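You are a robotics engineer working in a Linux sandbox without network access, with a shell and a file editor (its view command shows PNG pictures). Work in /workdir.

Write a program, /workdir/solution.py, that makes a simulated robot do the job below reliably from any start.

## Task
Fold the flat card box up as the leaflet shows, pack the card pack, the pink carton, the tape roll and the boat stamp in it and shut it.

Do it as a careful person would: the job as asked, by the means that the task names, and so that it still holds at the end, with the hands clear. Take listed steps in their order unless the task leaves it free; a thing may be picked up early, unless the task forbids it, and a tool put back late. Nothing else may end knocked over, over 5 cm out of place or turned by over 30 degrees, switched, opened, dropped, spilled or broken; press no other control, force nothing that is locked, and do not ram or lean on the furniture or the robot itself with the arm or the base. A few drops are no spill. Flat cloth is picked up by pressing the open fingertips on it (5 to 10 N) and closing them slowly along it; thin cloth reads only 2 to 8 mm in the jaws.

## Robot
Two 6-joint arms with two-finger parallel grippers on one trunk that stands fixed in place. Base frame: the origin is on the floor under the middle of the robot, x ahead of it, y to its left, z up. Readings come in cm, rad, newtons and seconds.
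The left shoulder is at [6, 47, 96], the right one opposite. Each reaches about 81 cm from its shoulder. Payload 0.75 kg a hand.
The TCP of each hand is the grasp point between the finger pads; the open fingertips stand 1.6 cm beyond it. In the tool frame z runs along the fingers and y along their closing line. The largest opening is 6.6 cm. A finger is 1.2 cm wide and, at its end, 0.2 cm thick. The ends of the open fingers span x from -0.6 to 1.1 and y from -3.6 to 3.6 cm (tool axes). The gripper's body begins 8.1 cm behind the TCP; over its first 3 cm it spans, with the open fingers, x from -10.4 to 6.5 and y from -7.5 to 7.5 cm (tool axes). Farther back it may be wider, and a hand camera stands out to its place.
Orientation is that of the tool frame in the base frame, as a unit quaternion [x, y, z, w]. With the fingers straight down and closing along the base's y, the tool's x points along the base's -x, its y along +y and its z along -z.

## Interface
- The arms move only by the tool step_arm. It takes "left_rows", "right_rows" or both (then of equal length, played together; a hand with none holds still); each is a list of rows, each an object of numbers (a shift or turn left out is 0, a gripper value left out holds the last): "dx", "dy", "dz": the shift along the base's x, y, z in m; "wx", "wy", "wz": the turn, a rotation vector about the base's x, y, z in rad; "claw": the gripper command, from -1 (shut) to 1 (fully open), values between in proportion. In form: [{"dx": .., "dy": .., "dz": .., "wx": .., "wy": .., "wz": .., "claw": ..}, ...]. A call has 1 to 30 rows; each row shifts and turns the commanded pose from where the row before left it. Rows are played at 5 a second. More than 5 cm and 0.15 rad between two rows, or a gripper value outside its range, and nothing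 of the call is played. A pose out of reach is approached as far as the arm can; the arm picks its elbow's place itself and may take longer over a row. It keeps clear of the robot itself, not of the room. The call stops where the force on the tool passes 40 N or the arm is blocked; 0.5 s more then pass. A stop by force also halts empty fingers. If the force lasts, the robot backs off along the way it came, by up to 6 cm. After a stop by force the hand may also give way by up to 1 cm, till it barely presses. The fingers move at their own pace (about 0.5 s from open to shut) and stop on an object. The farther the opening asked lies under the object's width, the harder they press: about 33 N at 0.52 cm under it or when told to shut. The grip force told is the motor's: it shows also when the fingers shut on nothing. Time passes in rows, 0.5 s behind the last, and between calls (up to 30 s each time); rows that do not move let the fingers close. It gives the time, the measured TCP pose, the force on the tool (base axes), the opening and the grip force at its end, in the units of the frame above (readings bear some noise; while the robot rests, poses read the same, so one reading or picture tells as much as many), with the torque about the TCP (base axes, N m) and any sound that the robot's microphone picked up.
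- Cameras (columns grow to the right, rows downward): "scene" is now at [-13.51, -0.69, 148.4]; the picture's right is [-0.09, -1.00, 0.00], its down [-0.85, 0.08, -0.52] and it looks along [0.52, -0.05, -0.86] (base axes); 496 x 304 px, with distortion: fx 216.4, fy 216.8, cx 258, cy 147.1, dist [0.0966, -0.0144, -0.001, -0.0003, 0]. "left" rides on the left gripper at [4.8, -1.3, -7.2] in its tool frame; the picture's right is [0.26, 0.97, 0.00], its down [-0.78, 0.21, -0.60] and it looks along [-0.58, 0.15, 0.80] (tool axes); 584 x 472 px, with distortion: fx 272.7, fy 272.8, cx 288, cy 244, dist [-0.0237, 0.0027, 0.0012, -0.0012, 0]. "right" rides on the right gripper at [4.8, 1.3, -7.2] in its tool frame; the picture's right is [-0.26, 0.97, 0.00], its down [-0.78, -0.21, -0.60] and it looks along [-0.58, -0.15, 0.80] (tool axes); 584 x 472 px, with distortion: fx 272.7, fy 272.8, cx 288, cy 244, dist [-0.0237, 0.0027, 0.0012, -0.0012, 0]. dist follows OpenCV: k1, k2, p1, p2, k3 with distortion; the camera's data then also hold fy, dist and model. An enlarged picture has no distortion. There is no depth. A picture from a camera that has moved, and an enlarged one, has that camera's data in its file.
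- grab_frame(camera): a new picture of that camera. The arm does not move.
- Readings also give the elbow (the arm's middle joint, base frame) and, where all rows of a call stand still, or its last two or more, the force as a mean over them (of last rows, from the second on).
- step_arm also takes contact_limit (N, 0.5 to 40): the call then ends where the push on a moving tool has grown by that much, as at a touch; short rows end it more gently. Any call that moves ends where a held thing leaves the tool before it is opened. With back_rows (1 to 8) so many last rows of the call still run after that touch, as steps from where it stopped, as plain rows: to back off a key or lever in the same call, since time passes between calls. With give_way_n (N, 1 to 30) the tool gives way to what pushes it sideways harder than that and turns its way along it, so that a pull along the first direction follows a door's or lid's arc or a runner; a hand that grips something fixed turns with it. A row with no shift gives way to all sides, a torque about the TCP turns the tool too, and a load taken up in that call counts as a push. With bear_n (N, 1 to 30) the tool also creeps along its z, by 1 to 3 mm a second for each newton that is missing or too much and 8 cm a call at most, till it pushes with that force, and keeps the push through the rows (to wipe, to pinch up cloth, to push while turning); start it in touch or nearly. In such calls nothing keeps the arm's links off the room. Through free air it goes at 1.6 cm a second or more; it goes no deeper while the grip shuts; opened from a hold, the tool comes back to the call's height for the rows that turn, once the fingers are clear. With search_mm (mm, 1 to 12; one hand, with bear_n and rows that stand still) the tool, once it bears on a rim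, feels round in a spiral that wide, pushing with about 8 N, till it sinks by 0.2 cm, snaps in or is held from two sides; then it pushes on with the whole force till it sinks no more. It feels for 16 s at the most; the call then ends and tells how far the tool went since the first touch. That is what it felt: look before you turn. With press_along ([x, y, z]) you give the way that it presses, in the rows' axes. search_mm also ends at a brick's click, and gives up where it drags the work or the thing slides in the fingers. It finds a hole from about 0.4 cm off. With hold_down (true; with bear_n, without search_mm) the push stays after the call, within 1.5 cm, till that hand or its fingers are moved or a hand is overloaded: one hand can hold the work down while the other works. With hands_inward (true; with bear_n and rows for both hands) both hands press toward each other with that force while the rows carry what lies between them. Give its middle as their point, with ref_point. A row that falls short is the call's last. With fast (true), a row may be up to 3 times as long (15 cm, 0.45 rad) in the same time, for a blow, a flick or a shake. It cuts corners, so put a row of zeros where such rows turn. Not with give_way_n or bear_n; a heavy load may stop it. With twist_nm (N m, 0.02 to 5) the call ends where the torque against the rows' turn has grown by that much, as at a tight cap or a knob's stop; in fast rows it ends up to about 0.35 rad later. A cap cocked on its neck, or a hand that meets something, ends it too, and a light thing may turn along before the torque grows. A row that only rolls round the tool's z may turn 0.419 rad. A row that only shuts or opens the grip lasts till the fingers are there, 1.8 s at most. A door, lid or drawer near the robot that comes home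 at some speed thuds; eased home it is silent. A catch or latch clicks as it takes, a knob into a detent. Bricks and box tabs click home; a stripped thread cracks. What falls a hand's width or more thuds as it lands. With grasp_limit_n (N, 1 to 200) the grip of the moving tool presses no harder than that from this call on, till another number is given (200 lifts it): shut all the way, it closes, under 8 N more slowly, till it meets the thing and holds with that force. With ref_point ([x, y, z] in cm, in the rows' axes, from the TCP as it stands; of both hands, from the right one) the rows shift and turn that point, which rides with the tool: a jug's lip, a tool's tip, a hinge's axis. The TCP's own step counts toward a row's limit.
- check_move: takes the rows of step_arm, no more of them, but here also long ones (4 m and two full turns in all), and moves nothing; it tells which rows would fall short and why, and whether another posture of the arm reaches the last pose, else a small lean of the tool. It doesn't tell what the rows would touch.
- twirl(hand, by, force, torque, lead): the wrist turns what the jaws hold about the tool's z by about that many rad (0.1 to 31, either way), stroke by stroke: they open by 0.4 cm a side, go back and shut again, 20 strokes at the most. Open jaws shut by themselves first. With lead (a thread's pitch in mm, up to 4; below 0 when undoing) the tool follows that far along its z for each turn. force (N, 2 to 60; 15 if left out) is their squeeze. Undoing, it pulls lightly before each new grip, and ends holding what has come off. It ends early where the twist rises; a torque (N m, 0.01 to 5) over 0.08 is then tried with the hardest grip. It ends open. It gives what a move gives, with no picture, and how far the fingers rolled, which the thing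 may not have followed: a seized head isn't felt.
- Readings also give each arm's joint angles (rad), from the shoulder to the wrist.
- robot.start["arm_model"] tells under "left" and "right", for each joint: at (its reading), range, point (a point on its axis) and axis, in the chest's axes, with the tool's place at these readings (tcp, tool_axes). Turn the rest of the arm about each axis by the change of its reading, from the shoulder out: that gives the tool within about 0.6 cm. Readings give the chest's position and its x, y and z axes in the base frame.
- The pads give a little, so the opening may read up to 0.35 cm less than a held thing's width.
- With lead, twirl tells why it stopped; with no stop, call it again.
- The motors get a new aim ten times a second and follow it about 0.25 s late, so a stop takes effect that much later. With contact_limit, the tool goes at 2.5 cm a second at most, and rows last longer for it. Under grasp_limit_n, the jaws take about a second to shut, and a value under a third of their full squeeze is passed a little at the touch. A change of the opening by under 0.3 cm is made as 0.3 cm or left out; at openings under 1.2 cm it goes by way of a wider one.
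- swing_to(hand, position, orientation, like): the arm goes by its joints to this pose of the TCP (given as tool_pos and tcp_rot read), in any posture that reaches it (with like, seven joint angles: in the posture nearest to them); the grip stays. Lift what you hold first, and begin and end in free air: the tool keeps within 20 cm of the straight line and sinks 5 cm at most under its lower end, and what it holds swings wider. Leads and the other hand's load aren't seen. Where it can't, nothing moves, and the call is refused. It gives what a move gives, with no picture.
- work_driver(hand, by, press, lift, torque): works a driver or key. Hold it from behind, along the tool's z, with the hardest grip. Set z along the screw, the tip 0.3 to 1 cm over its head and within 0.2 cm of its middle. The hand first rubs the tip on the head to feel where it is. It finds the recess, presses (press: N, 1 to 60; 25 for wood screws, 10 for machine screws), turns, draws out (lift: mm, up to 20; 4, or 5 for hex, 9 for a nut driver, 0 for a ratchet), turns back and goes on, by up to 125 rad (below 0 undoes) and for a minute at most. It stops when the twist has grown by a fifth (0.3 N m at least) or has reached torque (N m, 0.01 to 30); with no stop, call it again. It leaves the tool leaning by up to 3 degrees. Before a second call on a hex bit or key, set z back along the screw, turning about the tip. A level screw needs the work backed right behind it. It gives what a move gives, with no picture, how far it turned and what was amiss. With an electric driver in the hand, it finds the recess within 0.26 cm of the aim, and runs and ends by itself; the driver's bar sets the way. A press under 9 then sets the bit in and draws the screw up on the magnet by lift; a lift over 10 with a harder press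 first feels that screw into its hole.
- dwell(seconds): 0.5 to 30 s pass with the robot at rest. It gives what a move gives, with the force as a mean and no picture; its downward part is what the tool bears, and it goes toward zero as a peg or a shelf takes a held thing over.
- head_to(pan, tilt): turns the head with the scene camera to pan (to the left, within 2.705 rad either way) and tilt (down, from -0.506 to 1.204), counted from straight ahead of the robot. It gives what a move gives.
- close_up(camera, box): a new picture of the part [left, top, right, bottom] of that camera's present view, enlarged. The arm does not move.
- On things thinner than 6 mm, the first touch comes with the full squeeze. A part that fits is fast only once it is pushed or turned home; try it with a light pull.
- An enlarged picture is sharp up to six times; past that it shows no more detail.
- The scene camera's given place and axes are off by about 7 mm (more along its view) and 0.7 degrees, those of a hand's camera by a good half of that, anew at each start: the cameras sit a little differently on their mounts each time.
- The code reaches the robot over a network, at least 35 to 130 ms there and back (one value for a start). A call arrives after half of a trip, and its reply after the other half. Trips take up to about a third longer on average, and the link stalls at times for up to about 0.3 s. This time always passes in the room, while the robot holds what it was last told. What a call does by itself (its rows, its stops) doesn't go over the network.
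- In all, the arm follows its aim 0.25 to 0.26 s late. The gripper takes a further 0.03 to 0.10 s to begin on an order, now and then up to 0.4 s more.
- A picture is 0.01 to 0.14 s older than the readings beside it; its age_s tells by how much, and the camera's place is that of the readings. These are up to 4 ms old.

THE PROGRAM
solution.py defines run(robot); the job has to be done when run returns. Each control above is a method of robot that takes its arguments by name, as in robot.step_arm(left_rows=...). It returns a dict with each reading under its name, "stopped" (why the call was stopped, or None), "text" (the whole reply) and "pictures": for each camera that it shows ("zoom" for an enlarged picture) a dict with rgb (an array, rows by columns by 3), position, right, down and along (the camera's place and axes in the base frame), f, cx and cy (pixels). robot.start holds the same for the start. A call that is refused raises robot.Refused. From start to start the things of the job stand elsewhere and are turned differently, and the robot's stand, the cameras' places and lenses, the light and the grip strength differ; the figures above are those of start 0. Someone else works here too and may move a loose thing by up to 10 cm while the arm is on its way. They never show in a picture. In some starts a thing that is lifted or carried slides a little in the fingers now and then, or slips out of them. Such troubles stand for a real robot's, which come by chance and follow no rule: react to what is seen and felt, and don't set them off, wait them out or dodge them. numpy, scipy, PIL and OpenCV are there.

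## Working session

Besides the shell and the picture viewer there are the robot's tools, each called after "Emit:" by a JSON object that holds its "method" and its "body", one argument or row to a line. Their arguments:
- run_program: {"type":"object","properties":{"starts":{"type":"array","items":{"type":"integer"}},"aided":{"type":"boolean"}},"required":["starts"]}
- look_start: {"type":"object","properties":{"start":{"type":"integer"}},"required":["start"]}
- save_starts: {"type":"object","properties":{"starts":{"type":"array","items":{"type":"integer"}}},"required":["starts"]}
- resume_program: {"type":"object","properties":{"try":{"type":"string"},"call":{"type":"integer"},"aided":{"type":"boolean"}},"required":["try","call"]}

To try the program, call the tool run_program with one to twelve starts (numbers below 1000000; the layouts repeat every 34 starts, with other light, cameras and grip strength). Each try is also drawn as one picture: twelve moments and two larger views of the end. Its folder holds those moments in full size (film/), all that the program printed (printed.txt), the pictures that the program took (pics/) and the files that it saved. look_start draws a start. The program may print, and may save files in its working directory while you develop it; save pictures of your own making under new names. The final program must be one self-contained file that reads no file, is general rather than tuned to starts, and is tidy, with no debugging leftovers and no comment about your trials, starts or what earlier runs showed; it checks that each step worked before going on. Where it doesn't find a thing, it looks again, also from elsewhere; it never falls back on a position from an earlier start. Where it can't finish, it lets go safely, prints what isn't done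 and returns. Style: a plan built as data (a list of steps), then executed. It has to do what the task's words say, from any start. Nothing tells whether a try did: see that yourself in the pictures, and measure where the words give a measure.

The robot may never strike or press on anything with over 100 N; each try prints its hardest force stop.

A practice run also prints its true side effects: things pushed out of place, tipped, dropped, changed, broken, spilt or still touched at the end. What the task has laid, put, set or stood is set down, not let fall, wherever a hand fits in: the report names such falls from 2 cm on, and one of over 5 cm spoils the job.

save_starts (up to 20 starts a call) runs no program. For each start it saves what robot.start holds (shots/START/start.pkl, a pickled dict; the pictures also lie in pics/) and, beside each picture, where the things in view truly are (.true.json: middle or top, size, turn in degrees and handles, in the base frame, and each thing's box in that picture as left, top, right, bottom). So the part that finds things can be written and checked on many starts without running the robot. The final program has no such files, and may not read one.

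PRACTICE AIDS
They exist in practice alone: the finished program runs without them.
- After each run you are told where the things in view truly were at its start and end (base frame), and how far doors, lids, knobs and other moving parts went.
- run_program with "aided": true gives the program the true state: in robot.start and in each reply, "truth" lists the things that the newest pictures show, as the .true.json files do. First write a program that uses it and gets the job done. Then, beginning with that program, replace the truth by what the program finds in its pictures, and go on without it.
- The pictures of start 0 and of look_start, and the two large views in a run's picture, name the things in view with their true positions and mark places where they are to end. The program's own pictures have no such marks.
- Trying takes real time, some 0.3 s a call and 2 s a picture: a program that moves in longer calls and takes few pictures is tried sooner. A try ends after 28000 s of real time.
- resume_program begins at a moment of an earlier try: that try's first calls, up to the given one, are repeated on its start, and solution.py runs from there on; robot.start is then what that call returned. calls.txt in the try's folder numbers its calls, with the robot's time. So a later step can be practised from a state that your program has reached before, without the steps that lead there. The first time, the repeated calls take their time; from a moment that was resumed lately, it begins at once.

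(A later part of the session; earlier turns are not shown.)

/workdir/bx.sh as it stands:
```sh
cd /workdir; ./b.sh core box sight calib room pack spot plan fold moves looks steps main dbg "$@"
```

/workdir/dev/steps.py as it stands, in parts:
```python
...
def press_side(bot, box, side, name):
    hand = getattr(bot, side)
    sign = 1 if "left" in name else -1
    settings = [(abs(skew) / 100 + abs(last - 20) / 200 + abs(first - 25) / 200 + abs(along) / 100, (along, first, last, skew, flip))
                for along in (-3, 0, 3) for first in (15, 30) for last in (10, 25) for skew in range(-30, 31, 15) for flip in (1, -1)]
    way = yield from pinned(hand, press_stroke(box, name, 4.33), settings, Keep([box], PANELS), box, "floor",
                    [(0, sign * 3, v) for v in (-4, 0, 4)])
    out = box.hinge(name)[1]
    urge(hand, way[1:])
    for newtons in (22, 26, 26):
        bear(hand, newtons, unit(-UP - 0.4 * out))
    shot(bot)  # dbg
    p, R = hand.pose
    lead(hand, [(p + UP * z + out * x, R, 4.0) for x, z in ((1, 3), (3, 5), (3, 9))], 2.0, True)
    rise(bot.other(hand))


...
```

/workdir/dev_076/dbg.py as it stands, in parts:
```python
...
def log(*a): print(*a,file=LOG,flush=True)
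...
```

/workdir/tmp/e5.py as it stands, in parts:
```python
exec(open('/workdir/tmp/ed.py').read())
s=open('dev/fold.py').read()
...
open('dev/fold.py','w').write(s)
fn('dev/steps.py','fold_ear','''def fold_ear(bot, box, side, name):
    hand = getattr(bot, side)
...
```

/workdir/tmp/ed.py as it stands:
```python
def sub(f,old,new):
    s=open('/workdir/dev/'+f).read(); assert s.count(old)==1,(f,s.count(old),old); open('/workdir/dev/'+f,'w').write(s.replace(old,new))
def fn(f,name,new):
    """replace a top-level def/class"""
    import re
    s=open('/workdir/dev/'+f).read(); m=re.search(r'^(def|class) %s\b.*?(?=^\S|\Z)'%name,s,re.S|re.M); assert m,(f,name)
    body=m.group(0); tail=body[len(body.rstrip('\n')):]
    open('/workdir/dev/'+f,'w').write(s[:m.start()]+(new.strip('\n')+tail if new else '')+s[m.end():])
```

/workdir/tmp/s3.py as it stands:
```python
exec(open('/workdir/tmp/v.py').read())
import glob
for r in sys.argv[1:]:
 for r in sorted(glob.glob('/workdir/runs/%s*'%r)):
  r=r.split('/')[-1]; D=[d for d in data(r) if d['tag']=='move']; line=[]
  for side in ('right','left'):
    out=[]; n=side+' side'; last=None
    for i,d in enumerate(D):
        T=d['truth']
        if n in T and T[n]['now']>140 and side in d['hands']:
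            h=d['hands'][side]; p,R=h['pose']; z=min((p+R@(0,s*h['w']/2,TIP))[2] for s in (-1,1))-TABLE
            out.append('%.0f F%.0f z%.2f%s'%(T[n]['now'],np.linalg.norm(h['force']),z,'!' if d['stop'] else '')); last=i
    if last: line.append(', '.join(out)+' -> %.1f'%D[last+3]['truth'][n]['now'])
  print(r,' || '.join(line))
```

```bash
cd /workdir; cat > tmp/e1.py <<'E'
exec(open('/workdir/tmp/ed.py').read())
sub('steps.py',"    for newtons in (22, 26, 26):\n","    for newtons in PRESSES(side):\n")
E
python3 tmp/e1.py
cat > dev/v.py <<'E'
LAST=3
KEY=[0]
def PRESSES(side):
    k=(KEY[0]+(side=='left')*1)%4; v=[(27,),(31,),(22,14),(22,19)][k]; log('   variant',side,v); return v
_run2=run
def run(robot):
    KEY[0]=int(abs(robot.start['left_tool_pos'][0])*100+abs(robot.start['right_tool_pos'][1])*100+0.5)
    _run2(robot)
E
./bx.sh v
```

```text
(no output)
```

Emit:
{"method": "run_program", "body": {
  "starts": [0,2,3,5,6,9,11,14,16,17],
  "aided": true
}}

```text
start 0: the program ran to its end; ended at 523 s after 257 calls; force stops 0; side effects: none; picture: runs/079_start0/film.png
truly, at the start (base frame, cm): flat card box middle [35.0, 12.6, 74.1], turned -33.0 degrees; card pack middle [58.3, -3.3, 75.7], turned -46.0 degrees; flat card box inside top [35.1, 12.7, 74.3], turned -33.0 degrees; pink carton middle [64.1, -10.2, 75.7], turned -57.0 degrees; tape roll middle [50.7, -9.1, 75.7], turned 130.0 degrees; boat stamp middle [56.2, -15.6, 75.7], turned -40.0 degrees; flat card box back wall middle [39.7, 20.0, 74.1], turned to -0.0 degrees (shut 90.0, open 0.0); flat card box right side middle [44.1, 6.7, 74.1], turned to 0.0 degrees (shut 90.0, open 0.0); flat card box right back ear middle [48.8, 14.1, 74.1], turned to 0.0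 degrees (shut 90.0, open 0.0); flat card box front wall middle [30.2, 5.1, 74.1], turned to -0.0 degrees (shut 90.0, open 0.0); flat card box lid middle [44.2, 27.0, 74.1], turned to -0.0 degrees (shut 90.0, open 0.0); flat card box left side middle [25.9, 18.4, 74.1], turned to 0.0 degrees (shut 90.0, open 0.0); flat card box left back ear middle [30.6, 25.8, 74.1], turned to 0.0 degrees (shut 90.0, open 0.0); flat card box right front ear middle [39.2, -0.9, 74.1], turned to -0.0 degrees (shut 90.0, open 0.0); flat card box right lid wing middle [52.6, 22.0, 74.1], turned to 0.0 degrees (shut 90.0, open 0.0); flat card box wall top middle [28.9, 3.0, 74.1], turned to -0.0 degrees (shut 90.0, open 0.0)
truly, at the end (base frame, cm): flat card box middle [33.7, 5.6, 74.1], turned -56.0 degrees; card pack middle [58.3, -3.3, 75.7], turned -46.0 degrees; flat card box inside top [33.9, 5.7, 74.3], turned -56.0 degrees; pink carton middle [64.1, -10.2, 75.7], turned -57.0 degrees; tape roll middle [50.7, -9.1, 75.7], turned 130.0 degrees; boat stamp middle [56.2, -15.6, 75.7], turned -40.0 degrees; flat card box left back ear middle [35.7, 18.2, 76.2], turned to -1.4 degrees (shut 90.0, open 0.0); flat card box left lid wing middle [42.6, 23.5, 74.5], turned to 2.5 degrees (shut 90.0, open 0.0); flat card box left side middle [28.5, 13.2, 76.2], turned to 72.8 degrees (shut 90.0, open 0.0); flat card box right front ear middle [32.6, -7.9, 76.1], turned to -35.1 degrees (shut 90.0, open 0.0); flat card box left front ear middle [21.0, 8.2, 76.2], turned to -1.0 degrees (shut 90.0, open 0.0); flat card box lid middle [47.9, 15.2, 74.5], turned to -0.9 degrees (shut 90.0, open 0.0); striped hand towel middle [29.0, 66.1, 75.7], its own corners [[32.5, 55.5, 74.3], [21.1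, 64.1, 74.1], [29.4, 71.5, 79.1], [36.8, 68.2, 74.1]], 36% lying open; flat card box back wall middle [41.0, 10.6, 74.2], turned to 2.2 degrees (shut 90.0, open 0.0); flat card box lid flap middle [54.4, 19.7, 74.6], turned to 0.4 degrees (shut 90.0, open 0.0); card box leaflet middle [64.9, 41.2, 87.3], turned -55.0 degrees
truly, parts that move: flat card box back wall turns from 90 (shut) to 0 (open) degrees: -0 at the start, -0 to 9.6 on the way, 2.2 at the end; flat card box right side turns from 90 (shut) to 0 (open) degrees: 0 at the start, 0 to 160.1 on the way, 82.1 at the end; flat card box right back ear turns from 90 (shut) to 0 (open) degrees: 0 at the start, -74.6 to 0.3 on the way, -35.1 at the end; flat card box front wall turns from 90 (shut) to 0 (open) degrees: -0 at the start, -2.6 to 0.4 on the way, 0.4 at the end; flat card box lid turns from 90 (shut) to 0 (open) degrees: -0 at the start, -1.1 to 3.6 on the way, -0.9 at the end; flat card box left side turns from 90 (shut) to 0 (open) degrees: 0 at the start, 0 to 135.8 on the way, 72.8 at the end; flat card box left back ear turns from 90 (shut) to 0 (open) degrees: 0 at the start, -2.9 to 1.1 on the way, -1.4 at the end; flat card box right front ear turns from 90 (shut) to 0 (open) degrees: -0 at the start, -74.6 to 1 on the way, -35.1 at the end
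Letting go: 31 is not a number from 1 to 30.
Letting go: 31 is not a number from 1 to 30.
Stopped: dev stop. Not done: fold in the right front ear; fold in the left back ear; fold in the left front ear; fold in the right back ear; crease the front wall's top; lift the front wall; roll the front wall and lock its tabs; raise the back wall; bend the left lid wing; bend the right lid wing; crease the left lid wing; crease the right lid wing; bend the lid flap; draw the board with the goods nearer; pack the card pack; pack the pink carton; pack the tape roll; pack the boat stamp; put the board back; shut the lid; press the lid home

start 2: the program ran to its end; ended at 676 s after 320 calls; force stops 0; side effects: none; picture: runs/079_start2/film.png
truly, at the start (base frame, cm): flat card box middle [36.9, 12.2, 74.1], turned -53.0 degrees; card pack middle [60.3, -2.9, 75.7], turned -55.0 degrees; flat card box inside top [37.1, 12.3, 74.3], turned -53.0 degrees; pink carton middle [65.0, -10.6, 75.7], turned -66.0 degrees; tape roll middle [51.9, -7.4, 75.7], turned 121.0 degrees; boat stamp middle [56.3, -14.7, 75.7], turned -49.0 degrees; flat card box front wall middle [29.9, 6.9, 74.1], turned to -0.0 degrees (shut 90.0, open 0.0); flat card box wall top middle [27.9, 5.4, 74.1], turned to -0.0 degrees (shut 90.0, open 0.0); flat card box right front ear middle [36.3, -1.8, 74.1], turned to -0.0 degrees (shut 90.0, open 0.0); flat card box inner wall middle [26.0, 3.9, 74.1], turned to 0.0 degrees (shut 90.0, open 0.0); flat card box right side middle [43.5, 3.6, 74.1], turned to 0.0 degrees (shut 90.0, open 0.0); flat card box left side middle [30.3, 20.8, 74.1], turned to 0.0 degrees (shut 90.0, open 0.0); flat card box left front ear middle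 [23.2, 15.3, 74.1], turned to -0.0 degrees (shut 90.0, open 0.0); flat card box back wall middle [43.9, 17.6, 74.1], turned to -0.0 degrees (shut 90.0, open 0.0); flat card box right back ear middle [50.4, 9.0, 74.1], turned to 0.0 degrees (shut 90.0, open 0.0); goods board middle [57.8, -8.5, 74.4], turned -59.0 degrees
truly, at the end (base frame, cm): flat card box middle [34.6, 5.8, 74.1], turned -55.0 degrees; card pack middle [60.3, -2.9, 75.7], turned -55.0 degrees; flat card box inside top [34.8, 5.9, 74.3], turned -55.0 degrees; pink carton middle [65.0, -10.6, 75.7], turned -66.0 degrees; tape roll middle [51.9, -7.4, 75.7], turned 121.0 degrees; boat stamp middle [56.3, -14.7, 75.7], turned -49.0 degrees; flat card box left back ear middle [36.4, 18.5, 76.2], turned to -1.4 degrees (shut 90.0, open 0.0); flat card box left lid wing middle [43.2, 23.8, 74.4], turned to 1.3 degrees (shut 90.0, open 0.0); flat card box left side middle [29.3, 13.4, 76.2], turned to 73.4 degrees (shut 90.0, open 0.0); flat card box right front ear middle [33.7, -7.7, 76.1], turned to -35.0 degrees (shut 90.0, open 0.0); flat card box left front ear middle [21.9, 8.2, 76.2], turned to -1.0 degrees (shut 90.0, open 0.0); striped hand towel middle [29.0, 66.1, 75.7], its own corners [[32.5, 55.5, 74.3], [21.1, 64.1, 74.1], [29.4, 71.5, 79.1], [36.8, 68.2, 74.1]], 36% lying open; flat card box back wall middle [41.8, 10.9, 74.2], turned to 1.6 degrees (shut 90.0, open 0.0); flat card box lid middle [48.6, 15.7, 74.3], turned to -0.8 degrees (shut 90.0, open 0.0); flat card box lid flap middle [55.0, 20.2, 74.5], turned to 0.1 degrees (shut 90.0, open 0.0); flat card box inner wall middle [23.4, -2.1, 74.2], turned to -0.3 degrees (shut 90.0, open 0.0)
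truly, parts that move: flat card box front wall turns from 90 (shut) to 0 (open) degrees: -0 at the start, -3 to 0.5 on the way, 0.5 at the end; flat card box wall top turns from 90 (shut) to 0 (open) degrees: -0 at the start, -1.5 to -0 on the way, -0.2 at the end; flat card box right front ear turns from 90 (shut) to 0 (open) degrees: -0 at the start, -71.6 to 1.4 on the way, -35 at the end; flat card box inner wall turns from 90 (shut) to 0 (open) degrees: 0 at the start, -1.5 to 0 on the way, -0.3 at the end; flat card box right side turns from 90 (shut) to 0 (open) degrees: 0 at the start, 0 to 159.4 on the way, 82.8 at the end; flat card box left side turns from 90 (shut) to 0 (open) degrees: 0 at the start, -0.1 to 134.6 on the way, 73.4 at the end; flat card box left front ear turns from 90 (shut) to 0 (open) degrees: -0 at the start, -1 to 0.1 on the way, -1 at the end; flat card box back wall turns from 90 (shut) to 0 (open) degrees: -0 at the start, -0 to 9.5 on the way, 1.6 at the end
Letting go: 31 is not a number from 1 to 30.
Letting go: 31 is not a number from 1 to 30.
Letting go: 31 is not a number from 1 to 30.
Stopped: dev stop. Not done: fold in the right front ear; fold in the left back ear; fold in the left front ear; fold in the right back ear; crease the front wall's top; lift the front wall; roll the front wall and lock its tabs; raise the back wall; bend the left lid wing; bend the right lid wing; crease the left lid wing; crease the right lid wing; bend the lid flap; draw the board with the goods nearer; pack the card pack; pack the pink carton; pack the tape roll; pack the boat stamp; put the board back; shut the lid; press the lid home

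start 3: the program ran to its end; ended at 622 s after 303 calls; force stops 0; side effects: none; picture: runs/079_start3/film.png
truly, at the start (base frame, cm): flat card box middle [37.2, 11.5, 74.1], turned -45.0 degrees; card pack middle [58.1, -3.0, 75.7], turned -45.0 degrees; flat card box inside top [37.3, 11.6, 74.3], turned -45.0 degrees; pink carton middle [64.0, -9.8, 75.7], turned -56.0 degrees; tape roll middle [50.6, -8.8, 75.7], turned 131.0 degrees; boat stamp middle [56.2, -15.3, 75.7], turned -39.0 degrees; flat card box front wall middle [31.0, 5.2, 74.1], turned to -0.0 degrees (shut 90.0, open 0.0); flat card box wall top middle [29.2, 3.5, 74.1], turned to -0.0 degrees (shut 90.0, open 0.0); flat card box left side middle [29.6, 19.1, 74.1], turned to 0.0 degrees (shut 90.0, open 0.0); flat card box left front ear middle [23.2, 12.7, 74.1], turned to -0.0 degrees (shut 90.0, open 0.0); flat card box inner wall middle [27.5, 1.7, 74.1], turned to 0.0 degrees (shut 90.0, open 0.0); flat card box back wall middle [43.5, 17.7, 74.1], turned to -0.0 degrees (shut 90.0, open 0.0); flat card box right side middle [44.9, 3.8, 74.1], turned to 0.0 degrees (shut 90.0, open 0.0); flat card box right front ear middle [38.5, -2.6, 74.1], turned to -0.0 degrees (shut 90.0, open 0.0); flat card box left back ear middle [35.8, 25.3, 74.1], turned to 0.0 degrees (shut 90.0, open 0.0); flat card box right back ear middle [51.0, 10.0, 74.1], turned to 0.0 degrees (shut 90.0, open 0.0)
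truly, at the end (base frame, cm): flat card box middle [35.0, 6.8, 74.1], turned -55.0 degrees; card pack middle [58.1, -3.0, 75.7], turned -45.0 degrees; flat card box inside top [35.1, 6.9, 74.3], turned -55.0 degrees; pink carton middle [64.0, -9.8, 75.7], turned -56.0 degrees; tape roll middle [50.6, -8.8, 75.7], turned 131.0 degrees; boat stamp middle [56.2, -15.3, 75.7], turned -39.0 degrees; flat card box left back ear middle [36.0, 19.8, 76.3], turned to -36.7 degrees (shut 90.0, open 0.0); flat card box left lid wing middle [43.7, 24.7, 74.3], turned to 1.3 degrees (shut 90.0, open 0.0); flat card box left side middle [30.1, 13.9, 76.3], turned to 89.1 degrees (shut 90.0, open 0.0); flat card box left front ear middle [22.1, 10.4, 76.3], turned to -36.7 degrees (shut 90.0, open 0.0); flat card box right front ear middle [32.8, -5.9, 76.2], turned to 3.1 degrees (shut 90.0, open 0.0); striped hand towel middle [29.0, 66.1, 75.7], its own corners [[32.5, 55.5, 74.3], [21.1, 64.1, 74.1], [29.4, 71.5, 79.1], [36.8, 68.2, 74.1]], 36% lying open; flat card box back wall middle [42.3, 11.8, 74.2], turned to 1.0 degrees (shut 90.0, open 0.0); flat card box lid middle [49.1, 16.5, 74.2], turned to -0.9 degrees (shut 90.0, open 0.0); card box leaflet middle [63.6, 41.8, 87.3], turned -51.0 degrees; flat card box lid flap middle [55.5, 21.0, 74.3], turned to 0.3 degrees (shut 90.0, open 0.0)
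truly, parts that move: flat card box front wall turns from 90 (shut) to 0 (open) degrees: -0 at the start, -4.3 to 0.5 on the way, 0.2 at the end; flat card box wall top turns from 90 (shut) to 0 (open) degrees: -0 at the start, -1.5 to -0 on the way, -0.1 at the end; flat card box left side turns from 90 (shut) to 0 (open) degrees: 0 at the start, -0.1 to 159.5 on the way, 89.1 at the end; flat card box left front ear turns from 90 (shut) to 0 (open) degrees: -0 at the start, -74.3 to 0.1 on the way, -36.7 at the end; flat card box inner wall turns from 90 (shut) to 0 (open) degrees: 0 at the start, -1.5 to 0.6 on the way, 0.5 at the end; flat card box back wall turns from 90 (shut) to 0 (open) degrees: -0 at the start, -0 to 9.5 on the way, 1 at the end; flat card box right side turns from 90 (shut) to 0 (open) degrees: 0 at the start, 0 to 135 on the way, 71.3 at the end; flat card box right front ear turns from 90 (shut) to 0 (open) degrees: -0 at the start, -0.6 to 3.6 on the way, 3.1 at the end
Letting go: 31 is not a number from 1 to 30.
Letting go: 31 is not a number from 1 to 30.
Stopped: dev stop. Not done: fold in the right front ear; fold in the left back ear; fold in the left front ear; fold in the right back ear; crease the front wall's top; lift the front wall; roll the front wall and lock its tabs; raise the back wall; bend the left lid wing; bend the right lid wing; crease the left lid wing; crease the right lid wing; bend the lid flap; draw the board with the goods nearer; pack the card pack; pack the pink carton; pack the tape roll; pack the boat stamp; put the board back; shut the lid; press the lid home

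start 5: the program ran to its end; ended at 557 s after 258 calls; force stops 0; side effects: none; picture: runs/079_start5/film.png
truly, at the start (base frame, cm): flat card box middle [37.8, 10.8, 74.1], turned -38.0 degrees; card pack middle [57.1, -4.1, 75.7], turned -25.0 degrees; flat card box inside top [37.9, 10.9, 74.3], turned -38.0 degrees; pink carton middle [65.0, -8.5, 75.7], turned -36.0 degrees; tape roll middle [52.1, -12.2, 75.7], turned 151.0 degrees; boat stamp middle [59.5, -16.3, 75.7], turned -19.0 degrees; flat card box front wall middle [32.4, 3.8, 74.1], turned to -0.0 degrees (shut 90.0, open 0.0); flat card box left side middle [29.2, 17.4, 74.1], turned to 0.0 degrees (shut 90.0, open 0.0); flat card box wall top middle [30.8, 1.9, 74.1], turned to -0.0 degrees (shut 90.0, open 0.0); flat card box left front ear middle [23.7, 10.3, 74.1], turned to -0.0 degrees (shut 90.0, open 0.0); flat card box back wall middle [43.2, 17.8, 74.1], turned to -0.0 degrees (shut 90.0, open 0.0); flat card box inner wall middle [29.3, -0.1, 74.1], turned to 0.0 degrees (shut 90.0, open 0.0); flat card box left back ear middle [34.6, 24.3, 74.1], turned to 0.0 degrees (shut 90.0, open 0.0); flat card box right side middle [46.3, 4.2, 74.1], turned to 0.0 degrees (shut 90.0, open 0.0); flat card box right front ear middle [40.8, -2.9, 74.1], turned to -0.0 degrees (shut 90.0, open 0.0); flat card box right back ear middle [51.7, 11.1, 74.1], turned to 0.0 degrees (shut 90.0, open 0.0)
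truly, at the end (base frame, cm): flat card box middle [33.6, 5.6, 74.1], turned -57.0 degrees; card pack middle [57.1, -4.1, 75.7], turned -25.0 degrees; flat card box inside top [33.7, 5.7, 74.3], turned -57.0 degrees; pink carton middle [65.0, -8.5, 75.7], turned -36.0 degrees; tape roll middle [52.1, -12.2, 75.7], turned 151.0 degrees; boat stamp middle [59.5, -16.3, 75.7], turned -19.0 degrees; flat card box left back ear middle [35.7, 18.3, 76.2], turned to -1.4 degrees (shut 90.0, open 0.0); flat card box left lid wing middle [42.7, 23.4, 74.4], turned to 1.3 degrees (shut 90.0, open 0.0); flat card box left side middle [28.4, 13.4, 76.2], turned to 72.3 degrees (shut 90.0, open 0.0); flat card box right front ear middle [32.2, -7.8, 76.0], turned to -34.4 degrees (shut 90.0, open 0.0); striped hand towel middle [29.0, 66.1, 75.7], its own corners [[32.5, 55.5, 74.3], [21.1, 64.1, 74.1], [29.4, 71.5, 79.1], [36.8, 68.2, 74.1]], 36% lying open; flat card box left front ear middle [20.9, 8.5, 76.2], turned to -0.9 degrees (shut 90.0, open 0.0); flat card box lid middle [47.9, 15.1, 74.3], turned to -0.8 degrees (shut 90.0, open 0.0); flat card box back wall middle [40.9, 10.5, 74.2], turned to 1.4 degrees (shut 90.0, open 0.0); flat card box lid flap middle [54.4, 19.4, 74.4], turned to 0.4 degrees (shut 90.0, open 0.0); flat card box inner wall middle [22.1, -1.9, 74.2], turned to -0.5 degrees (shut 90.0, open 0.0)
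truly, parts that move: flat card box front wall turns from 90 (shut) to 0 (open) degrees: -0 at the start, -2.4 to 0.5 on the way, 0.4 at the end; flat card box left side turns from 90 (shut) to 0 (open) degrees: 0 at the start, -0.1 to 134.3 on the way, 72.3 at the end; flat card box wall top turns from 90 (shut) to 0 (open) degrees: -0 at the start, -1.5 to -0 on the way, -0.3 at the end; flat card box left front ear turns from 90 (shut) to 0 (open) degrees: -0 at the start, -0.9 to 0.1 on the way, -0.9 at the end; flat card box back wall turns from 90 (shut) to 0 (open) degrees: -0 at the start, -0 to 9.5 on the way, 1.4 at the end; flat card box inner wall turns from 90 (shut) to 0 (open) degrees: 0 at the start, -1.5 to 0 on the way, -0.5 at the end; flat card box left back ear turns from 90 (shut) to 0 (open) degrees: 0 at the start, -1.5 to 1.2 on the way, -1.4 at the end; flat card box right side turns from 90 (shut) to 0 (open) degrees: 0 at the start, 0 to 159.4 on the way, 81.5 at the end
Letting go: 31 is not a number from 1 to 30.
Letting go: 31 is not a number from 1 to 30.
Stopped: dev stop. Not done: fold in the right front ear; fold in the left back ear; fold in the left front ear; fold in the right back ear; crease the front wall's top; lift the front wall; roll the front wall and lock its tabs; raise the back wall; bend the left lid wing; bend the right lid wing; crease the left lid wing; crease the right lid wing; bend the lid flap; draw the board with the goods nearer; pack the card pack; pack the pink carton; pack the tape roll; pack the boat stamp; put the board back; shut the lid; press the lid home

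start 6: the program ran to its end; ended at 487 s after 215 calls; force stops 0; side effects: none; picture: runs/079_start6/film.png
truly, at the start (base frame, cm): flat card box middle [36.4, 12.9, 74.1], turned -64.0 degrees; card pack middle [58.8, -3.7, 75.7], turned -45.0 degrees; flat card box inside top [36.6, 13.0, 74.3], turned -64.0 degrees; pink carton middle [64.7, -10.5, 75.7], turned -56.0 degrees; tape roll middle [51.3, -9.5, 75.7], turned 131.0 degrees; boat stamp middle [56.8, -15.9, 75.7], turned -39.0 degrees; flat card box front wall middle [28.5, 9.0, 74.1], turned to -0.0 degrees (shut 90.0, open 0.0); flat card box wall top middle [26.2, 7.9, 74.1], turned to -0.0 degrees (shut 90.0, open 0.0); flat card box right side middle [41.2, 3.2, 74.1], turned to 0.0 degrees (shut 90.0, open 0.0); flat card box inner wall middle [24.1, 6.8, 74.1], turned to 0.0 degrees (shut 90.0, open 0.0); flat card box right front ear middle [33.1, -0.8, 74.1], turned to -0.0 degrees (shut 90.0, open 0.0); flat card box back wall middle [44.3, 16.8, 74.1], turned to -0.0 degrees (shut 90.0, open 0.0); flat card box left side middle [31.6, 22.6, 74.1], turned to 0.0 degrees (shut 90.0, open 0.0); flat card box left front ear middle [23.5, 18.6, 74.1], turned to -0.0 degrees (shut 90.0, open 0.0); flat card box right back ear middle [49.0, 7.1, 74.1], turned to 0.0 degrees (shut 90.0, open 0.0); flat card box left back ear middle [39.5, 26.4, 74.1], turned to 0.0 degrees (shut 90.0, open 0.0)
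truly, at the end (base frame, cm): flat card box middle [34.7, 6.8, 74.2], turned -54.0 degrees; card pack middle [58.8, -3.7, 75.7], turned -45.0 degrees; flat card box inside top [34.8, 6.9, 74.3], turned -54.0 degrees; pink carton middle [64.7, -10.5, 75.7], turned -56.0 degrees; tape roll middle [51.3, -9.5, 75.7], turned 131.0 degrees; boat stamp middle [56.8, -15.9, 75.7], turned -39.0 degrees; flat card box left back ear middle [35.5, 20.0, 76.0], turned to -31.6 degrees (shut 90.0, open 0.0); flat card box left lid wing middle [43.1, 24.9, 74.4], turned to 1.4 degrees (shut 90.0, open 0.0); flat card box left side middle [29.4, 14.1, 76.3], turned to 80.6 degrees (shut 90.0, open 0.0); flat card box right front ear middle [33.9, -6.6, 76.3], turned to -39.9 degrees (shut 90.0, open 0.0); flat card box left front ear middle [21.6, 10.2, 76.0], turned to -31.6 degrees (shut 90.0, open 0.0); striped hand towel middle [29.0, 66.1, 75.7], its own corners [[32.5, 55.5, 74.3], [21.1, 64.1, 74.1], [29.4, 71.5, 79.1], [36.8, 68.2, 74.1]], 36% lying open; flat card box lid middle [48.6, 16.7, 74.3], turned to -0.6 degrees (shut 90.0, open 0.0); flat card box back wall middle [41.9, 11.9, 74.2], turned to 1.4 degrees (shut 90.0, open 0.0); card box leaflet middle [63.4, 44.1, 87.3], turned -35.0 degrees; flat card box lid flap middle [55.0, 21.3, 74.4], turned to 0.5 degrees (shut 90.0, open 0.0)
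truly, parts that move: flat card box front wall turns from 90 (shut) to 0 (open) degrees: -0 at the start, -3.2 to 0.5 on the way, 0.4 at the end; flat card box wall top turns from 90 (shut) to 0 (open) degrees: -0 at the start, -1.5 to -0 on the way, -0.4 at the end; flat card box right side turns from 90 (shut) to 0 (open) degrees: 0 at the start, 0 to 161.1 on the way, 89.7 at the end; flat card box inner wall turns from 90 (shut) to 0 (open) degrees: 0 at the start, -1.5 to 0 on the way, -0.5 at the end; flat card box right front ear turns from 90 (shut) to 0 (open) degrees: -0 at the start, -78.9 to 1.2 on the way, -39.9 at the end; flat card box back wall turns from 90 (shut) to 0 (open) degrees: -0 at the start, -0 to 9.9 on the way, 1.4 at the end; flat card box left side turns from 90 (shut) to 0 (open) degrees: 0 at the start, -0.1 to 155.1 on the way, 80.6 at the end; flat card box left front ear turns from 90 (shut) to 0 (open) degrees: -0 at the start, -55.9 to 0.1 on the way, -31.6 at the end
Stopped: dev stop. Not done: fold in the right front ear; fold in the left back ear; fold in the left front ear; fold in the right back ear; crease the front wall's top; lift the front wall; roll the front wall and lock its tabs; raise the back wall; bend the left lid wing; bend the right lid wing; crease the left lid wing; crease the right lid wing; bend the lid flap; draw the board with the goods nearer; pack the card pack; pack the pink carton; pack the tape roll; pack the boat stamp; put the board back; shut the lid; press the lid home

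start 9: the program ran to its end; ended at 495 s after 216 calls; force stops 0; side effects: none; picture: runs/079_start9/film.png
truly, at the start (base frame, cm): flat card box middle [36.4, 10.5, 74.1], turned -53.0 degrees; card pack middle [55.4, -2.1, 75.7], turned -32.0 degrees; flat card box inside top [36.5, 10.6, 74.3], turned -53.0 degrees; pink carton middle [62.6, -7.4, 75.7], turned -43.0 degrees; tape roll middle [49.3, -9.4, 75.7], turned 144.0 degrees; boat stamp middle [56.2, -14.5, 75.7], turned -26.0 degrees; flat card box front wall middle [29.3, 5.3, 74.1], turned to -0.0 degrees (shut 90.0, open 0.0); flat card box right front ear middle [35.6, -3.5, 74.1], turned to -0.0 degrees (shut 90.0, open 0.0); flat card box wall top middle [27.3, 3.8, 74.1], turned to -0.0 degrees (shut 90.0, open 0.0); flat card box left side middle [30.0, 19.2, 74.1], turned to 0.0 degrees (shut 90.0, open 0.0); flat card box back wall middle [43.5, 15.8, 74.1], turned to -0.0 degrees (shut 90.0, open 0.0); flat card box inner wall middle [25.3, 2.3, 74.1], turned to 0.0 degrees (shut 90.0, open 0.0); flat card box left front ear middle [22.7, 13.8, 74.1], turned to -0.0 degrees (shut 90.0, open 0.0); flat card box right side middle [42.8, 1.8, 74.1], turned to 0.0 degrees (shut 90.0, open 0.0); flat card box left back ear middle [37.0, 24.4, 74.1], turned to 0.0 degrees (shut 90.0, open 0.0); flat card box right back ear middle [49.9, 7.1, 74.1], turned to 0.0 degrees (shut 90.0, open 0.0)
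truly, at the end (base frame, cm): flat card box middle [34.7, 7.5, 74.1], turned -55.0 degrees; card pack middle [55.4, -2.1, 75.7], turned -32.0 degrees; flat card box inside top [34.8, 7.6, 74.3], turned -55.0 degrees; pink carton middle [62.6, -7.4, 75.7], turned -43.0 degrees; tape roll middle [49.3, -9.4, 75.7], turned 144.0 degrees; boat stamp middle [56.2, -14.5, 75.7], turned -26.0 degrees; flat card box left back ear middle [35.6, 20.8, 76.1], turned to -33.3 degrees (shut 90.0, open 0.0); flat card box left lid wing middle [43.2, 25.5, 74.7], turned to 1.4 degrees (shut 90.0, open 0.0); flat card box left side middle [29.5, 14.9, 76.3], turned to 81.1 degrees (shut 90.0, open 0.0); flat card box left front ear middle [21.6, 11.1, 76.0], turned to -33.3 degrees (shut 90.0, open 0.0); flat card box right front ear middle [33.8, -5.8, 76.3], turned to -39.8 degrees (shut 90.0, open 0.0); flat card box back wall middle [41.9, 12.6, 74.3], turned to 3.5 degrees (shut 90.0, open 0.0); flat card box lid middle [48.7, 17.4, 74.7], turned to -0.9 degrees (shut 90.0, open 0.0); striped hand towel middle [29.0, 66.1, 75.7], its own corners [[32.5, 55.5, 74.3], [21.1, 64.1, 74.1], [29.4, 71.5, 79.1], [36.8, 68.2, 74.1]], 36% lying open; flat card box lid flap middle [55.1, 21.9, 75.1], turned to 0.5 degrees (shut 90.0, open 0.0); flat card box inner wall middle [23.4, -0.4, 74.2], turned to -0.5 degrees (shut 90.0, open 0.0)
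truly, parts that move: flat card box front wall turns from 90 (shut) to 0 (open) degrees: -0 at the start, -2.8 to 0.5 on the way, 0.4 at the end; flat card box right front ear turns from 90 (shut) to 0 (open) degrees: -0 at the start, -78.8 to 1.8 on the way, -39.8 at the end; flat card box wall top turns from 90 (shut) to 0 (open) degrees: -0 at the start, -1.5 to -0 on the way, -0.4 at the end; flat card box left side turns from 90 (shut) to 0 (open) degrees: 0 at the start, 0 to 158.8 on the way, 81.1 at the end; flat card box back wall turns from 90 (shut) to 0 (open) degrees: -0 at the start, -0 to 11 on the way, 3.5 at the end; flat card box inner wall turns from 90 (shut) to 0 (open) degrees: 0 at the start, -1.5 to 0 on the way, -0.5 at the end; flat card box left front ear turns from 90 (shut) to 0 (open) degrees: -0 at the start, -69 to -0 on the way, -33.3 at the end; flat card box right side turns from 90 (shut) to 0 (open) degrees: 0 at the start, 0 to 161 on the way, 89.9 at the end
Stopped: dev stop. Not done: fold in the right front ear; fold in the left back ear; fold in the left front ear; fold in the right back ear; crease the front wall's top; lift the front wall; roll the front wall and lock its tabs; raise the back wall; bend the left lid wing; bend the right lid wing; crease the left lid wing; crease the right lid wing; bend the lid flap; draw the board with the goods nearer; pack the card pack; pack the pink carton; pack the tape roll; pack the boat stamp; put the board back; shut the lid; press the lid home

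start 11: the program ran to its end; ended at 593 s after 289 calls; force stops 0; side effects: none; picture: runs/079_start11/film.png
truly, at the start (base frame, cm): flat card box middle [35.0, 13.1, 74.1], turned -50.0 degrees; card pack middle [57.0, -2.3, 75.7], turned -39.0 degrees; flat card box inside top [35.1, 13.2, 74.3], turned -50.0 degrees; pink carton middle [63.5, -8.5, 75.7], turned -50.0 degrees; tape roll middle [50.1, -8.9, 75.7], turned 137.0 degrees; boat stamp middle [56.3, -14.7, 75.7], turned -33.0 degrees; flat card box front wall middle [28.3, 7.4, 74.1], turned to -0.0 degrees (shut 90.0, open 0.0); flat card box wall top middle [26.3, 5.8, 74.1], turned to -0.0 degrees (shut 90.0, open 0.0); flat card box right side middle [42.0, 4.8, 74.1], turned to 0.0 degrees (shut 90.0, open 0.0); flat card box back wall middle [41.8, 18.8, 74.1], turned to -0.0 degrees (shut 90.0, open 0.0); flat card box left side middle [28.1, 21.4, 74.1], turned to 0.0 degrees (shut 90.0, open 0.0); flat card box inner wall middle [24.5, 4.2, 74.1], turned to 0.0 degrees (shut 90.0, open 0.0); flat card box right front ear middle [35.0, -1.0, 74.1], turned to -0.0 degrees (shut 90.0, open 0.0); flat card box left front ear middle [21.2, 15.5, 74.1], turned to -0.0 degrees (shut 90.0, open 0.0); flat card box right back ear middle [48.7, 10.4, 74.1], turned to 0.0 degrees (shut 90.0, open 0.0); flat card box left back ear middle [34.8, 27.0, 74.1], turned to 0.0 degrees (shut 90.0, open 0.0)
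truly, at the end (base frame, cm): flat card box middle [33.6, 5.0, 74.1], turned -56.0 degrees; card pack middle [57.0, -2.3, 75.7], turned -39.0 degrees; flat card box inside top [33.7, 5.1, 74.3], turned -56.0 degrees; pink carton middle [63.5, -8.5, 75.7], turned -50.0 degrees; tape roll middle [50.1, -8.9, 75.7], turned 137.0 degrees; boat stamp middle [56.3, -14.7, 75.7], turned -33.0 degrees; flat card box left back ear middle [35.7, 17.6, 76.2], turned to -0.7 degrees (shut 90.0, open 0.0); flat card box left lid wing middle [42.6, 22.8, 74.2], turned to 1.3 degrees (shut 90.0, open 0.0); flat card box left side middle [28.4, 12.7, 76.2], turned to 73.4 degrees (shut 90.0, open 0.0); flat card box right front ear middle [32.3, -8.4, 76.1], turned to -35.4 degrees (shut 90.0, open 0.0); striped hand towel middle [29.0, 66.1, 75.7], its own corners [[32.5, 55.5, 74.3], [21.1, 64.1, 74.1], [29.4, 71.5, 79.1], [36.8, 68.2, 74.1]], 36% lying open; flat card box left front ear middle [20.9, 7.7, 76.2], turned to -0.6 degrees (shut 90.0, open 0.0); flat card box lid middle [47.8, 14.5, 74.2], turned to -0.5 degrees (shut 90.0, open 0.0); flat card box back wall middle [40.9, 9.9, 74.2], turned to 0.4 degrees (shut 90.0, open 0.0); card box leaflet middle [63.8, 44.0, 87.3], turned -47.0 degrees; flat card box inner wall middle [22.1, -2.7, 74.2], turned to -0.4 degrees (shut 90.0, open 0.0)
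truly, parts that move: flat card box front wall turns from 90 (shut) to 0 (open) degrees: -0 at the start, -2.8 to 0.6 on the way, 0.3 at the end; flat card box wall top turns from 90 (shut) to 0 (open) degrees: -0 at the start, -1.5 to -0 on the way, -0.3 at the end; flat card box right side turns from 90 (shut) to 0 (open) degrees: 0 at the start, 0 to 160.1 on the way, 84.3 at the end; flat card box back wall turns from 90 (shut) to 0 (open) degrees: -0 at the start, -0 to 9.5 on the way, 0.4 at the end; flat card box left side turns from 90 (shut) to 0 (open) degrees: 0 at the start, -0.1 to 134.3 on the way, 73.4 at the end; flat card box inner wall turns from 90 (shut) to 0 (open) degrees: 0 at the start, -1.5 to 0 on the way, -0.4 at the end; flat card box right front ear turns from 90 (shut) to 0 (open) degrees: -0 at the start, -74.7 to 1.5 on the way, -35.4 at the end; flat card box left front ear turns from 90 (shut) to 0 (open) degrees: -0 at the start, -0.6 to 0.3 on the way, -0.6 at the end
Letting go: 31 is not a number from 1 to 30.
Letting go: 31 is not a number from 1 to 30.
Stopped: dev stop. Not done: fold in the right front ear; fold in the left back ear; fold in the left front ear; fold in the right back ear; crease the front wall's top; lift the front wall; roll the front wall and lock its tabs; raise the back wall; bend the left lid wing; bend the right lid wing; crease the left lid wing; crease the right lid wing; bend the lid flap; draw the board with the goods nearer; pack the card pack; pack the pink carton; pack the tape roll; pack the boat stamp; put the board back; shut the lid; press the lid home

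start 14: the program ran to its end; ended at 565 s after 267 calls; force stops 0; side effects: none; picture: runs/079_start14/film.png
truly, at the start (base frame, cm): flat card box middle [36.7, 11.2, 74.1], turned -45.0 degrees; card pack middle [58.5, -1.2, 75.7], turned -49.0 degrees; flat card box inside top [36.8, 11.3, 74.3], turned -45.0 degrees; pink carton middle [63.8, -8.4, 75.7], turned -60.0 degrees; tape roll middle [50.6, -6.4, 75.7], turned 127.0 degrees; boat stamp middle [55.6, -13.3, 75.7], turned -43.0 degrees; flat card box right front ear middle [38.0, -2.9, 74.1], turned to -0.0 degrees (shut 90.0, open 0.0); flat card box left side middle [29.1, 18.8, 74.1], turned to 0.0 degrees (shut 90.0, open 0.0); flat card box left front ear middle [22.7, 12.4, 74.1], turned to -0.0 degrees (shut 90.0, open 0.0); goods board middle [56.6, -7.0, 74.4], turned -53.0 degrees; flat card box left back ear middle [35.2, 25.0, 74.1], turned to 0.0 degrees (shut 90.0, open 0.0); flat card box inner wall middle [27.0, 1.4, 74.1], turned to 0.0 degrees (shut 90.0, open 0.0); flat card box front wall middle [30.5, 4.9, 74.1], turned to -0.0 degrees (shut 90.0, open 0.0); flat card box back wall middle [42.9, 17.4, 74.1], turned to -0.0 degrees (shut 90.0, open 0.0); flat card box right side middle [44.4, 3.5, 74.1], turned to 0.0 degrees (shut 90.0, open 0.0); flat card box wall top middle [28.7, 3.1, 74.1], turned to -0.0 degrees (shut 90.0, open 0.0)
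truly, at the end (base frame, cm): flat card box middle [34.0, 5.7, 74.1], turned -56.0 degrees; card pack middle [58.5, -1.2, 75.7], turned -49.0 degrees; flat card box inside top [34.2, 5.8, 74.3], turned -56.0 degrees; pink carton middle [63.8, -8.4, 75.7], turned -60.0 degrees; tape roll middle [50.6, -6.4, 75.7], turned 127.0 degrees; boat stamp middle [55.6, -13.3, 75.7], turned -43.0 degrees; flat card box left back ear middle [36.1, 18.4, 76.2], turned to -1.4 degrees (shut 90.0, open 0.0); flat card box left lid wing middle [43.0, 23.5, 74.6], turned to 1.3 degrees (shut 90.0, open 0.0); flat card box left side middle [28.9, 13.5, 76.2], turned to 72.7 degrees (shut 90.0, open 0.0); flat card box right front ear middle [32.7, -7.7, 76.0], turned to -34.5 degrees (shut 90.0, open 0.0); flat card box left front ear middle [21.3, 8.5, 76.2], turned to -1.2 degrees (shut 90.0, open 0.0); striped hand towel middle [29.0, 66.1, 75.7], its own corners [[32.5, 55.5, 74.3], [21.1, 64.1, 74.1], [29.4, 71.5, 79.1], [36.8, 68.2, 74.1]], 36% lying open; flat card box lid middle [48.3, 15.2, 74.6], turned to -1.2 degrees (shut 90.0, open 0.0); flat card box back wall middle [41.4, 10.6, 74.3], turned to 3.0 degrees (shut 90.0, open 0.0); flat card box lid flap middle [54.8, 19.6, 74.8], turned to 0.4 degrees (shut 90.0, open 0.0); flat card box inner wall middle [22.6, -1.9, 74.2], turned to -0.4 degrees (shut 90.0, open 0.0)
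truly, parts that move: flat card box right front ear turns from 90 (shut) to 0 (open) degrees: -0 at the start, -71.9 to 0.9 on the way, -34.5 at the end; flat card box left side turns from 90 (shut) to 0 (open) degrees: 0 at the start, -0.1 to 135.5 on the way, 72.7 at the end; flat card box left front ear turns from 90 (shut) to 0 (open) degrees: -0 at the start, -1.8 to 0.1 on the way, -1.2 at the end; flat card box left back ear turns from 90 (shut) to 0 (open) degrees: 0 at the start, -3.7 to 1.2 on the way, -1.4 at the end; flat card box inner wall turns from 90 (shut) to 0 (open) degrees: 0 at the start, -1.3 to 0 on the way, -0.4 at the end; flat card box front wall turns from 90 (shut) to 0 (open) degrees: -0 at the start, -2 to 0.5 on the way, 0.4 at the end; flat card box back wall turns from 90 (shut) to 0 (open) degrees: -0 at the start, -0 to 10.2 on the way, 3 at the end; flat card box right side turns from 90 (shut) to 0 (open) degrees: 0 at the start, 0 to 159.5 on the way, 81.6 at the end
Letting go: 31 is not a number from 1 to 30.
Letting go: 31 is not a number from 1 to 30.
Stopped: dev stop. Not done: fold in the right front ear; fold in the left back ear; fold in the left front ear; fold in the right back ear; crease the front wall's top; lift the front wall; roll the front wall and lock its tabs; raise the back wall; bend the left lid wing; bend the right lid wing; crease the left lid wing; crease the right lid wing; bend the lid flap; draw the board with the goods nearer; pack the card pack; pack the pink carton; pack the tape roll; pack the boat stamp; put the board back; shut the lid; press the lid home

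start 16: the program ran to its end; ended at 708 s after 349 calls; force stops 0; side effects: none; picture: runs/079_start16/film.png
truly, at the start (base frame, cm): flat card box middle [37.8, 10.7, 74.1], turned -40.0 degrees; card pack middle [56.6, -4.2, 75.7], turned -26.0 degrees; flat card box inside top [37.9, 10.8, 74.3], turned -40.0 degrees; pink carton middle [64.4, -8.6, 75.7], turned -37.0 degrees; tape roll middle [51.5, -12.2, 75.7], turned 150.0 degrees; boat stamp middle [58.9, -16.4, 75.7], turned -20.0 degrees; flat card box back wall middle [43.5, 17.5, 74.1], turned to -0.0 degrees (shut 90.0, open 0.0); flat card box left back ear middle [35.2, 24.4, 74.1], turned to 0.0 degrees (shut 90.0, open 0.0); flat card box left side middle [29.5, 17.7, 74.1], turned to 0.0 degrees (shut 90.0, open 0.0); flat card box lid middle [48.8, 23.8, 74.1], turned to -0.0 degrees (shut 90.0, open 0.0); flat card box left lid wing middle [41.5, 30.3, 74.1], turned to 0.0 degrees (shut 90.0, open 0.0); flat card box front wall middle [32.1, 4.0, 74.1], turned to -0.0 degrees (shut 90.0, open 0.0); flat card box right back ear middle [51.7, 10.5, 74.1], turned to 0.0 degrees (shut 90.0, open 0.0); flat card box left front ear middle [23.7, 10.8, 74.1], turned to -0.0 degrees (shut 90.0, open 0.0); flat card box right side middle [46.1, 3.7, 74.1], turned to 0.0 degrees (shut 90.0, open 0.0); flat card box wall top middle [30.5, 2.1, 74.1], turned to -0.0 degrees (shut 90.0, open 0.0)
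truly, at the end (base frame, cm): flat card box middle [35.2, 6.7, 74.1], turned -54.0 degrees; card pack middle [56.6, -4.2, 75.7], turned -26.0 degrees; flat card box inside top [35.3, 6.8, 74.3], turned -54.0 degrees; pink carton middle [64.4, -8.6, 75.7], turned -37.0 degrees; tape roll middle [51.5, -12.2, 75.7], turned 150.0 degrees; boat stamp middle [58.9, -16.4, 75.7], turned -20.0 degrees; flat card box left back ear middle [35.9, 19.7, 76.3], turned to -38.2 degrees (shut 90.0, open 0.0); flat card box left lid wing middle [43.5, 24.8, 74.7], turned to 1.3 degrees (shut 90.0, open 0.0); flat card box left side middle [30.1, 13.7, 76.3], turned to 89.7 degrees (shut 90.0, open 0.0); flat card box right front ear middle [33.3, -6.2, 76.2], turned to 0.9 degrees (shut 90.0, open 0.0); flat card box left front ear middle [22.3, 10.1, 76.3], turned to -38.2 degrees (shut 90.0, open 0.0); striped hand towel middle [29.0, 66.1, 75.7], its own corners [[32.5, 55.5, 74.3], [21.1, 64.1, 74.1], [29.4, 71.5, 79.1], [36.8, 68.2, 74.1]], 36% lying open; flat card box lid middle [49.0, 16.7, 74.6], turned to -1.1 degrees (shut 90.0, open 0.0); flat card box back wall middle [42.3, 11.8, 74.3], turned to 3.2 degrees (shut 90.0, open 0.0); flat card box lid flap middle [55.4, 21.3, 74.9], turned to 0.4 degrees (shut 90.0, open 0.0); card box leaflet middle [66.0, 38.6, 87.3], turned -51.0 degrees
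truly, parts that move: flat card box back wall turns from 90 (shut) to 0 (open) degrees: -0 at the start, -0 to 11.2 on the way, 3.2 at the end; flat card box left back ear turns from 90 (shut) to 0 (open) degrees: 0 at the start, -75.5 to 1.2 on the way, -38.2 at the end; flat card box left side turns from 90 (shut) to 0 (open) degrees: 0 at the start, 0 to 159.9 on the way, 89.7 at the end; flat card box lid turns from 90 (shut) to 0 (open) degrees: -0 at the start, -1.3 to 3.2 on the way, -1.1 at the end; flat card box left lid wing turns from 90 (shut) to 0 (open) degrees: 0 at the start, 0 to 3.5 on the way, 1.3 at the end; flat card box front wall turns from 90 (shut) to 0 (open) degrees: -0 at the start, -3.2 to 0.5 on the way, 0.2 at the end; flat card box right back ear turns from 90 (shut) to 0 (open) degrees: 0 at the start, -4.3 to 0.3 on the way, -1.2 at the end; flat card box left front ear turns from 90 (shut) to 0 (open) degrees: -0 at the start, -75.5 to 0.1 on the way, -38.2 at the end
Letting go: 31 is not a number from 1 to 30.
Letting go: 31 is not a number from 1 to 30.
Letting go: 31 is not a number from 1 to 30.
Stopped: dev stop. Not done: fold in the right front ear; fold in the left back ear; fold in the left front ear; fold in the right back ear; crease the front wall's top; lift the front wall; roll the front wall and lock its tabs; raise the back wall; bend the left lid wing; bend the right lid wing; crease the left lid wing; crease the right lid wing; bend the lid flap; draw the board with the goods nearer; pack the card pack; pack the pink carton; pack the tape roll; pack the boat stamp; put the board back; shut the lid; press the lid home

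start 17: the program ran to its end; ended at 696 s after 355 calls; force stops 0; side effects: none; picture: runs/079_start17/film.png
truly, at the start (base frame, cm): flat card box middle [33.8, 13.9, 74.1], turned -49.0 degrees; card pack middle [58.1, -4.9, 75.7], turned -44.0 degrees; flat card box inside top [33.9, 14.0, 74.3], turned -49.0 degrees; pink carton middle [64.1, -11.6, 75.7], turned -55.0 degrees; tape roll middle [50.7, -10.9, 75.7], turned 132.0 degrees; boat stamp middle [56.4, -17.2, 75.7], turned -38.0 degrees; flat card box front wall middle [27.2, 8.1, 74.1], turned to -0.0 degrees (shut 90.0, open 0.0); flat card box back wall middle [40.4, 19.7, 74.1], turned to -0.0 degrees (shut 90.0, open 0.0); flat card box wall top middle [25.3, 6.4, 74.1], turned to -0.0 degrees (shut 90.0, open 0.0); flat card box left side middle [26.6, 22.0, 74.1], turned to 0.0 degrees (shut 90.0, open 0.0); flat card box right side middle [40.9, 5.8, 74.1], turned to 0.0 degrees (shut 90.0, open 0.0); flat card box inner wall middle [23.4, 4.8, 74.1], turned to 0.0 degrees (shut 90.0, open 0.0); flat card box left front ear middle [19.9, 16.0, 74.1], turned to -0.0 degrees (shut 90.0, open 0.0); flat card box right front ear middle [34.1, -0.2, 74.1], turned to -0.0 degrees (shut 90.0, open 0.0); flat card box left back ear middle [33.2, 27.8, 74.1], turned to 0.0 degrees (shut 90.0, open 0.0); flat card box right back ear middle [47.5, 11.6, 74.1], turned to 0.0 degrees (shut 90.0, open 0.0)
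truly, at the end (base frame, cm): flat card box middle [35.6, 7.2, 74.1], turned -55.0 degrees; card pack middle [58.1, -4.9, 75.7], turned -44.0 degrees; flat card box inside top [35.8, 7.3, 74.3], turned -55.0 degrees; pink carton middle [64.1, -11.6, 75.7], turned -55.0 degrees; tape roll middle [50.7, -10.9, 75.7], turned 132.0 degrees; boat stamp middle [56.4, -17.2, 75.7], turned -38.0 degrees; flat card box left back ear middle [36.6, 20.3, 76.2], turned to -34.9 degrees (shut 90.0, open 0.0); flat card box left lid wing middle [44.2, 25.3, 74.4], turned to 1.3 degrees (shut 90.0, open 0.0); flat card box left side middle [30.6, 14.4, 76.3], turned to 88.0 degrees (shut 90.0, open 0.0); flat card box left front ear middle [22.7, 10.7, 76.2], turned to -34.9 degrees (shut 90.0, open 0.0); flat card box right front ear middle [33.6, -5.5, 76.2], turned to 1.6 degrees (shut 90.0, open 0.0); flat card box back wall middle [42.9, 12.3, 74.2], turned to 1.9 degrees (shut 90.0, open 0.0); flat card box lid middle [49.7, 17.1, 74.4], turned to -1.2 degrees (shut 90.0, open 0.0); striped hand towel middle [29.0, 66.1, 75.7], its own corners [[32.5, 55.5, 74.3], [21.1, 64.1, 74.1], [29.4, 71.5, 79.1], [36.8, 68.2, 74.1]], 36% lying open; flat card box lid flap middle [56.1, 21.6, 74.5], turned to 0.4 degrees (shut 90.0, open 0.0); card box leaflet middle [66.1, 41.3, 87.3], turned -52.0 degrees
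truly, parts that move: flat card box front wall turns from 90 (shut) to 0 (open) degrees: -0 at the start, -2 to 0.5 on the way, 0.3 at the end; flat card box back wall turns from 90 (shut) to 0 (open) degrees: -0 at the start, -0 to 10.2 on the way, 1.9 at the end; flat card box wall top turns from 90 (shut) to 0 (open) degrees: -0 at the start, -1.3 to -0 on the way, -0.2 at the end; flat card box left side turns from 90 (shut) to 0 (open) degrees: 0 at the start, 0 to 159 on the way, 88 at the end; flat card box right side turns from 90 (shut) to 0 (open) degrees: 0 at the start, 0 to 134.8 on the way, 70.8 at the end; flat card box inner wall turns from 90 (shut) to 0 (open) degrees: 0 at the start, -1.4 to 0.2 on the way, 0.1 at the end; flat card box left front ear turns from 90 (shut) to 0 (open) degrees: -0 at the start, -72.4 to 0.1 on the way, -34.9 at the end; flat card box right front ear turns from 90 (shut) to 0 (open) degrees: -0 at the start, -0.5 to 2 on the way, 1.6 at the end
Letting go: 31 is not a number from 1 to 30.
Letting go: 31 is not a number from 1 to 30.
Letting go: 31 is not a number from 1 to 30.
Stopped: dev stop. Not done: fold in the right front ear; fold in the left back ear; fold in the left front ear; fold in the right back ear; crease the front wall's top; lift the front wall; roll the front wall and lock its tabs; raise the back wall; bend the left lid wing; bend the right lid wing; crease the left lid wing; crease the right lid wing; bend the lid flap; draw the board with the goods nearer; pack the card pack; pack the pink carton; pack the tape roll; pack the boat stamp; put the board back; shut the lid; press the lid home
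```

```bash
cd /workdir; python3 tmp/s3.py 079; grep -h variant runs/079_start*/log.txt | sort | uniq -c; grep -n "step_arm" runs/079_start6/calls.txt | sed -n '1,3p' | cut -c1-250; grep -n "bear_n" runs/079_start6/calls.txt | cut -c1-60,200-330 | tail -8
```

```text
079_start0 160 F21 z1.59 -> 82.5
079_start11 160 F23 z1.68 -> 84.7
079_start14 160 F22 z1.56 -> 81.8
079_start16 156 F18 z1.70, 160 F17 z1.40 -> 89.7
079_start17 150 F22 z1.99, 159 F20 z1.28 -> 88.0
079_start2 159 F21 z1.63 -> 83.0
079_start3 152 F20 z1.88, 160 F19 z1.32 -> 89.1
079_start5 159 F22 z1.67 -> 81.6
079_start6 154 F20 z1.85, 161 F25 z1.46 -> 89.8 || 155 F26 z1.70 -> 80.6
079_start9 154 F20 z1.90, 161 F25 z1.50 -> 90.0 || 159 F23 z1.50 -> 81.1
      3    variant left (22, 14)
      2    variant left (27,)
     11    variant left (31,)
      2    variant right (22, 19)
      5    variant right (27,)
      8    variant right (31,)
1:1 6.6 s step_arm
2:2 7.5 s step_arm
3:3 14.1 s step_arm
```

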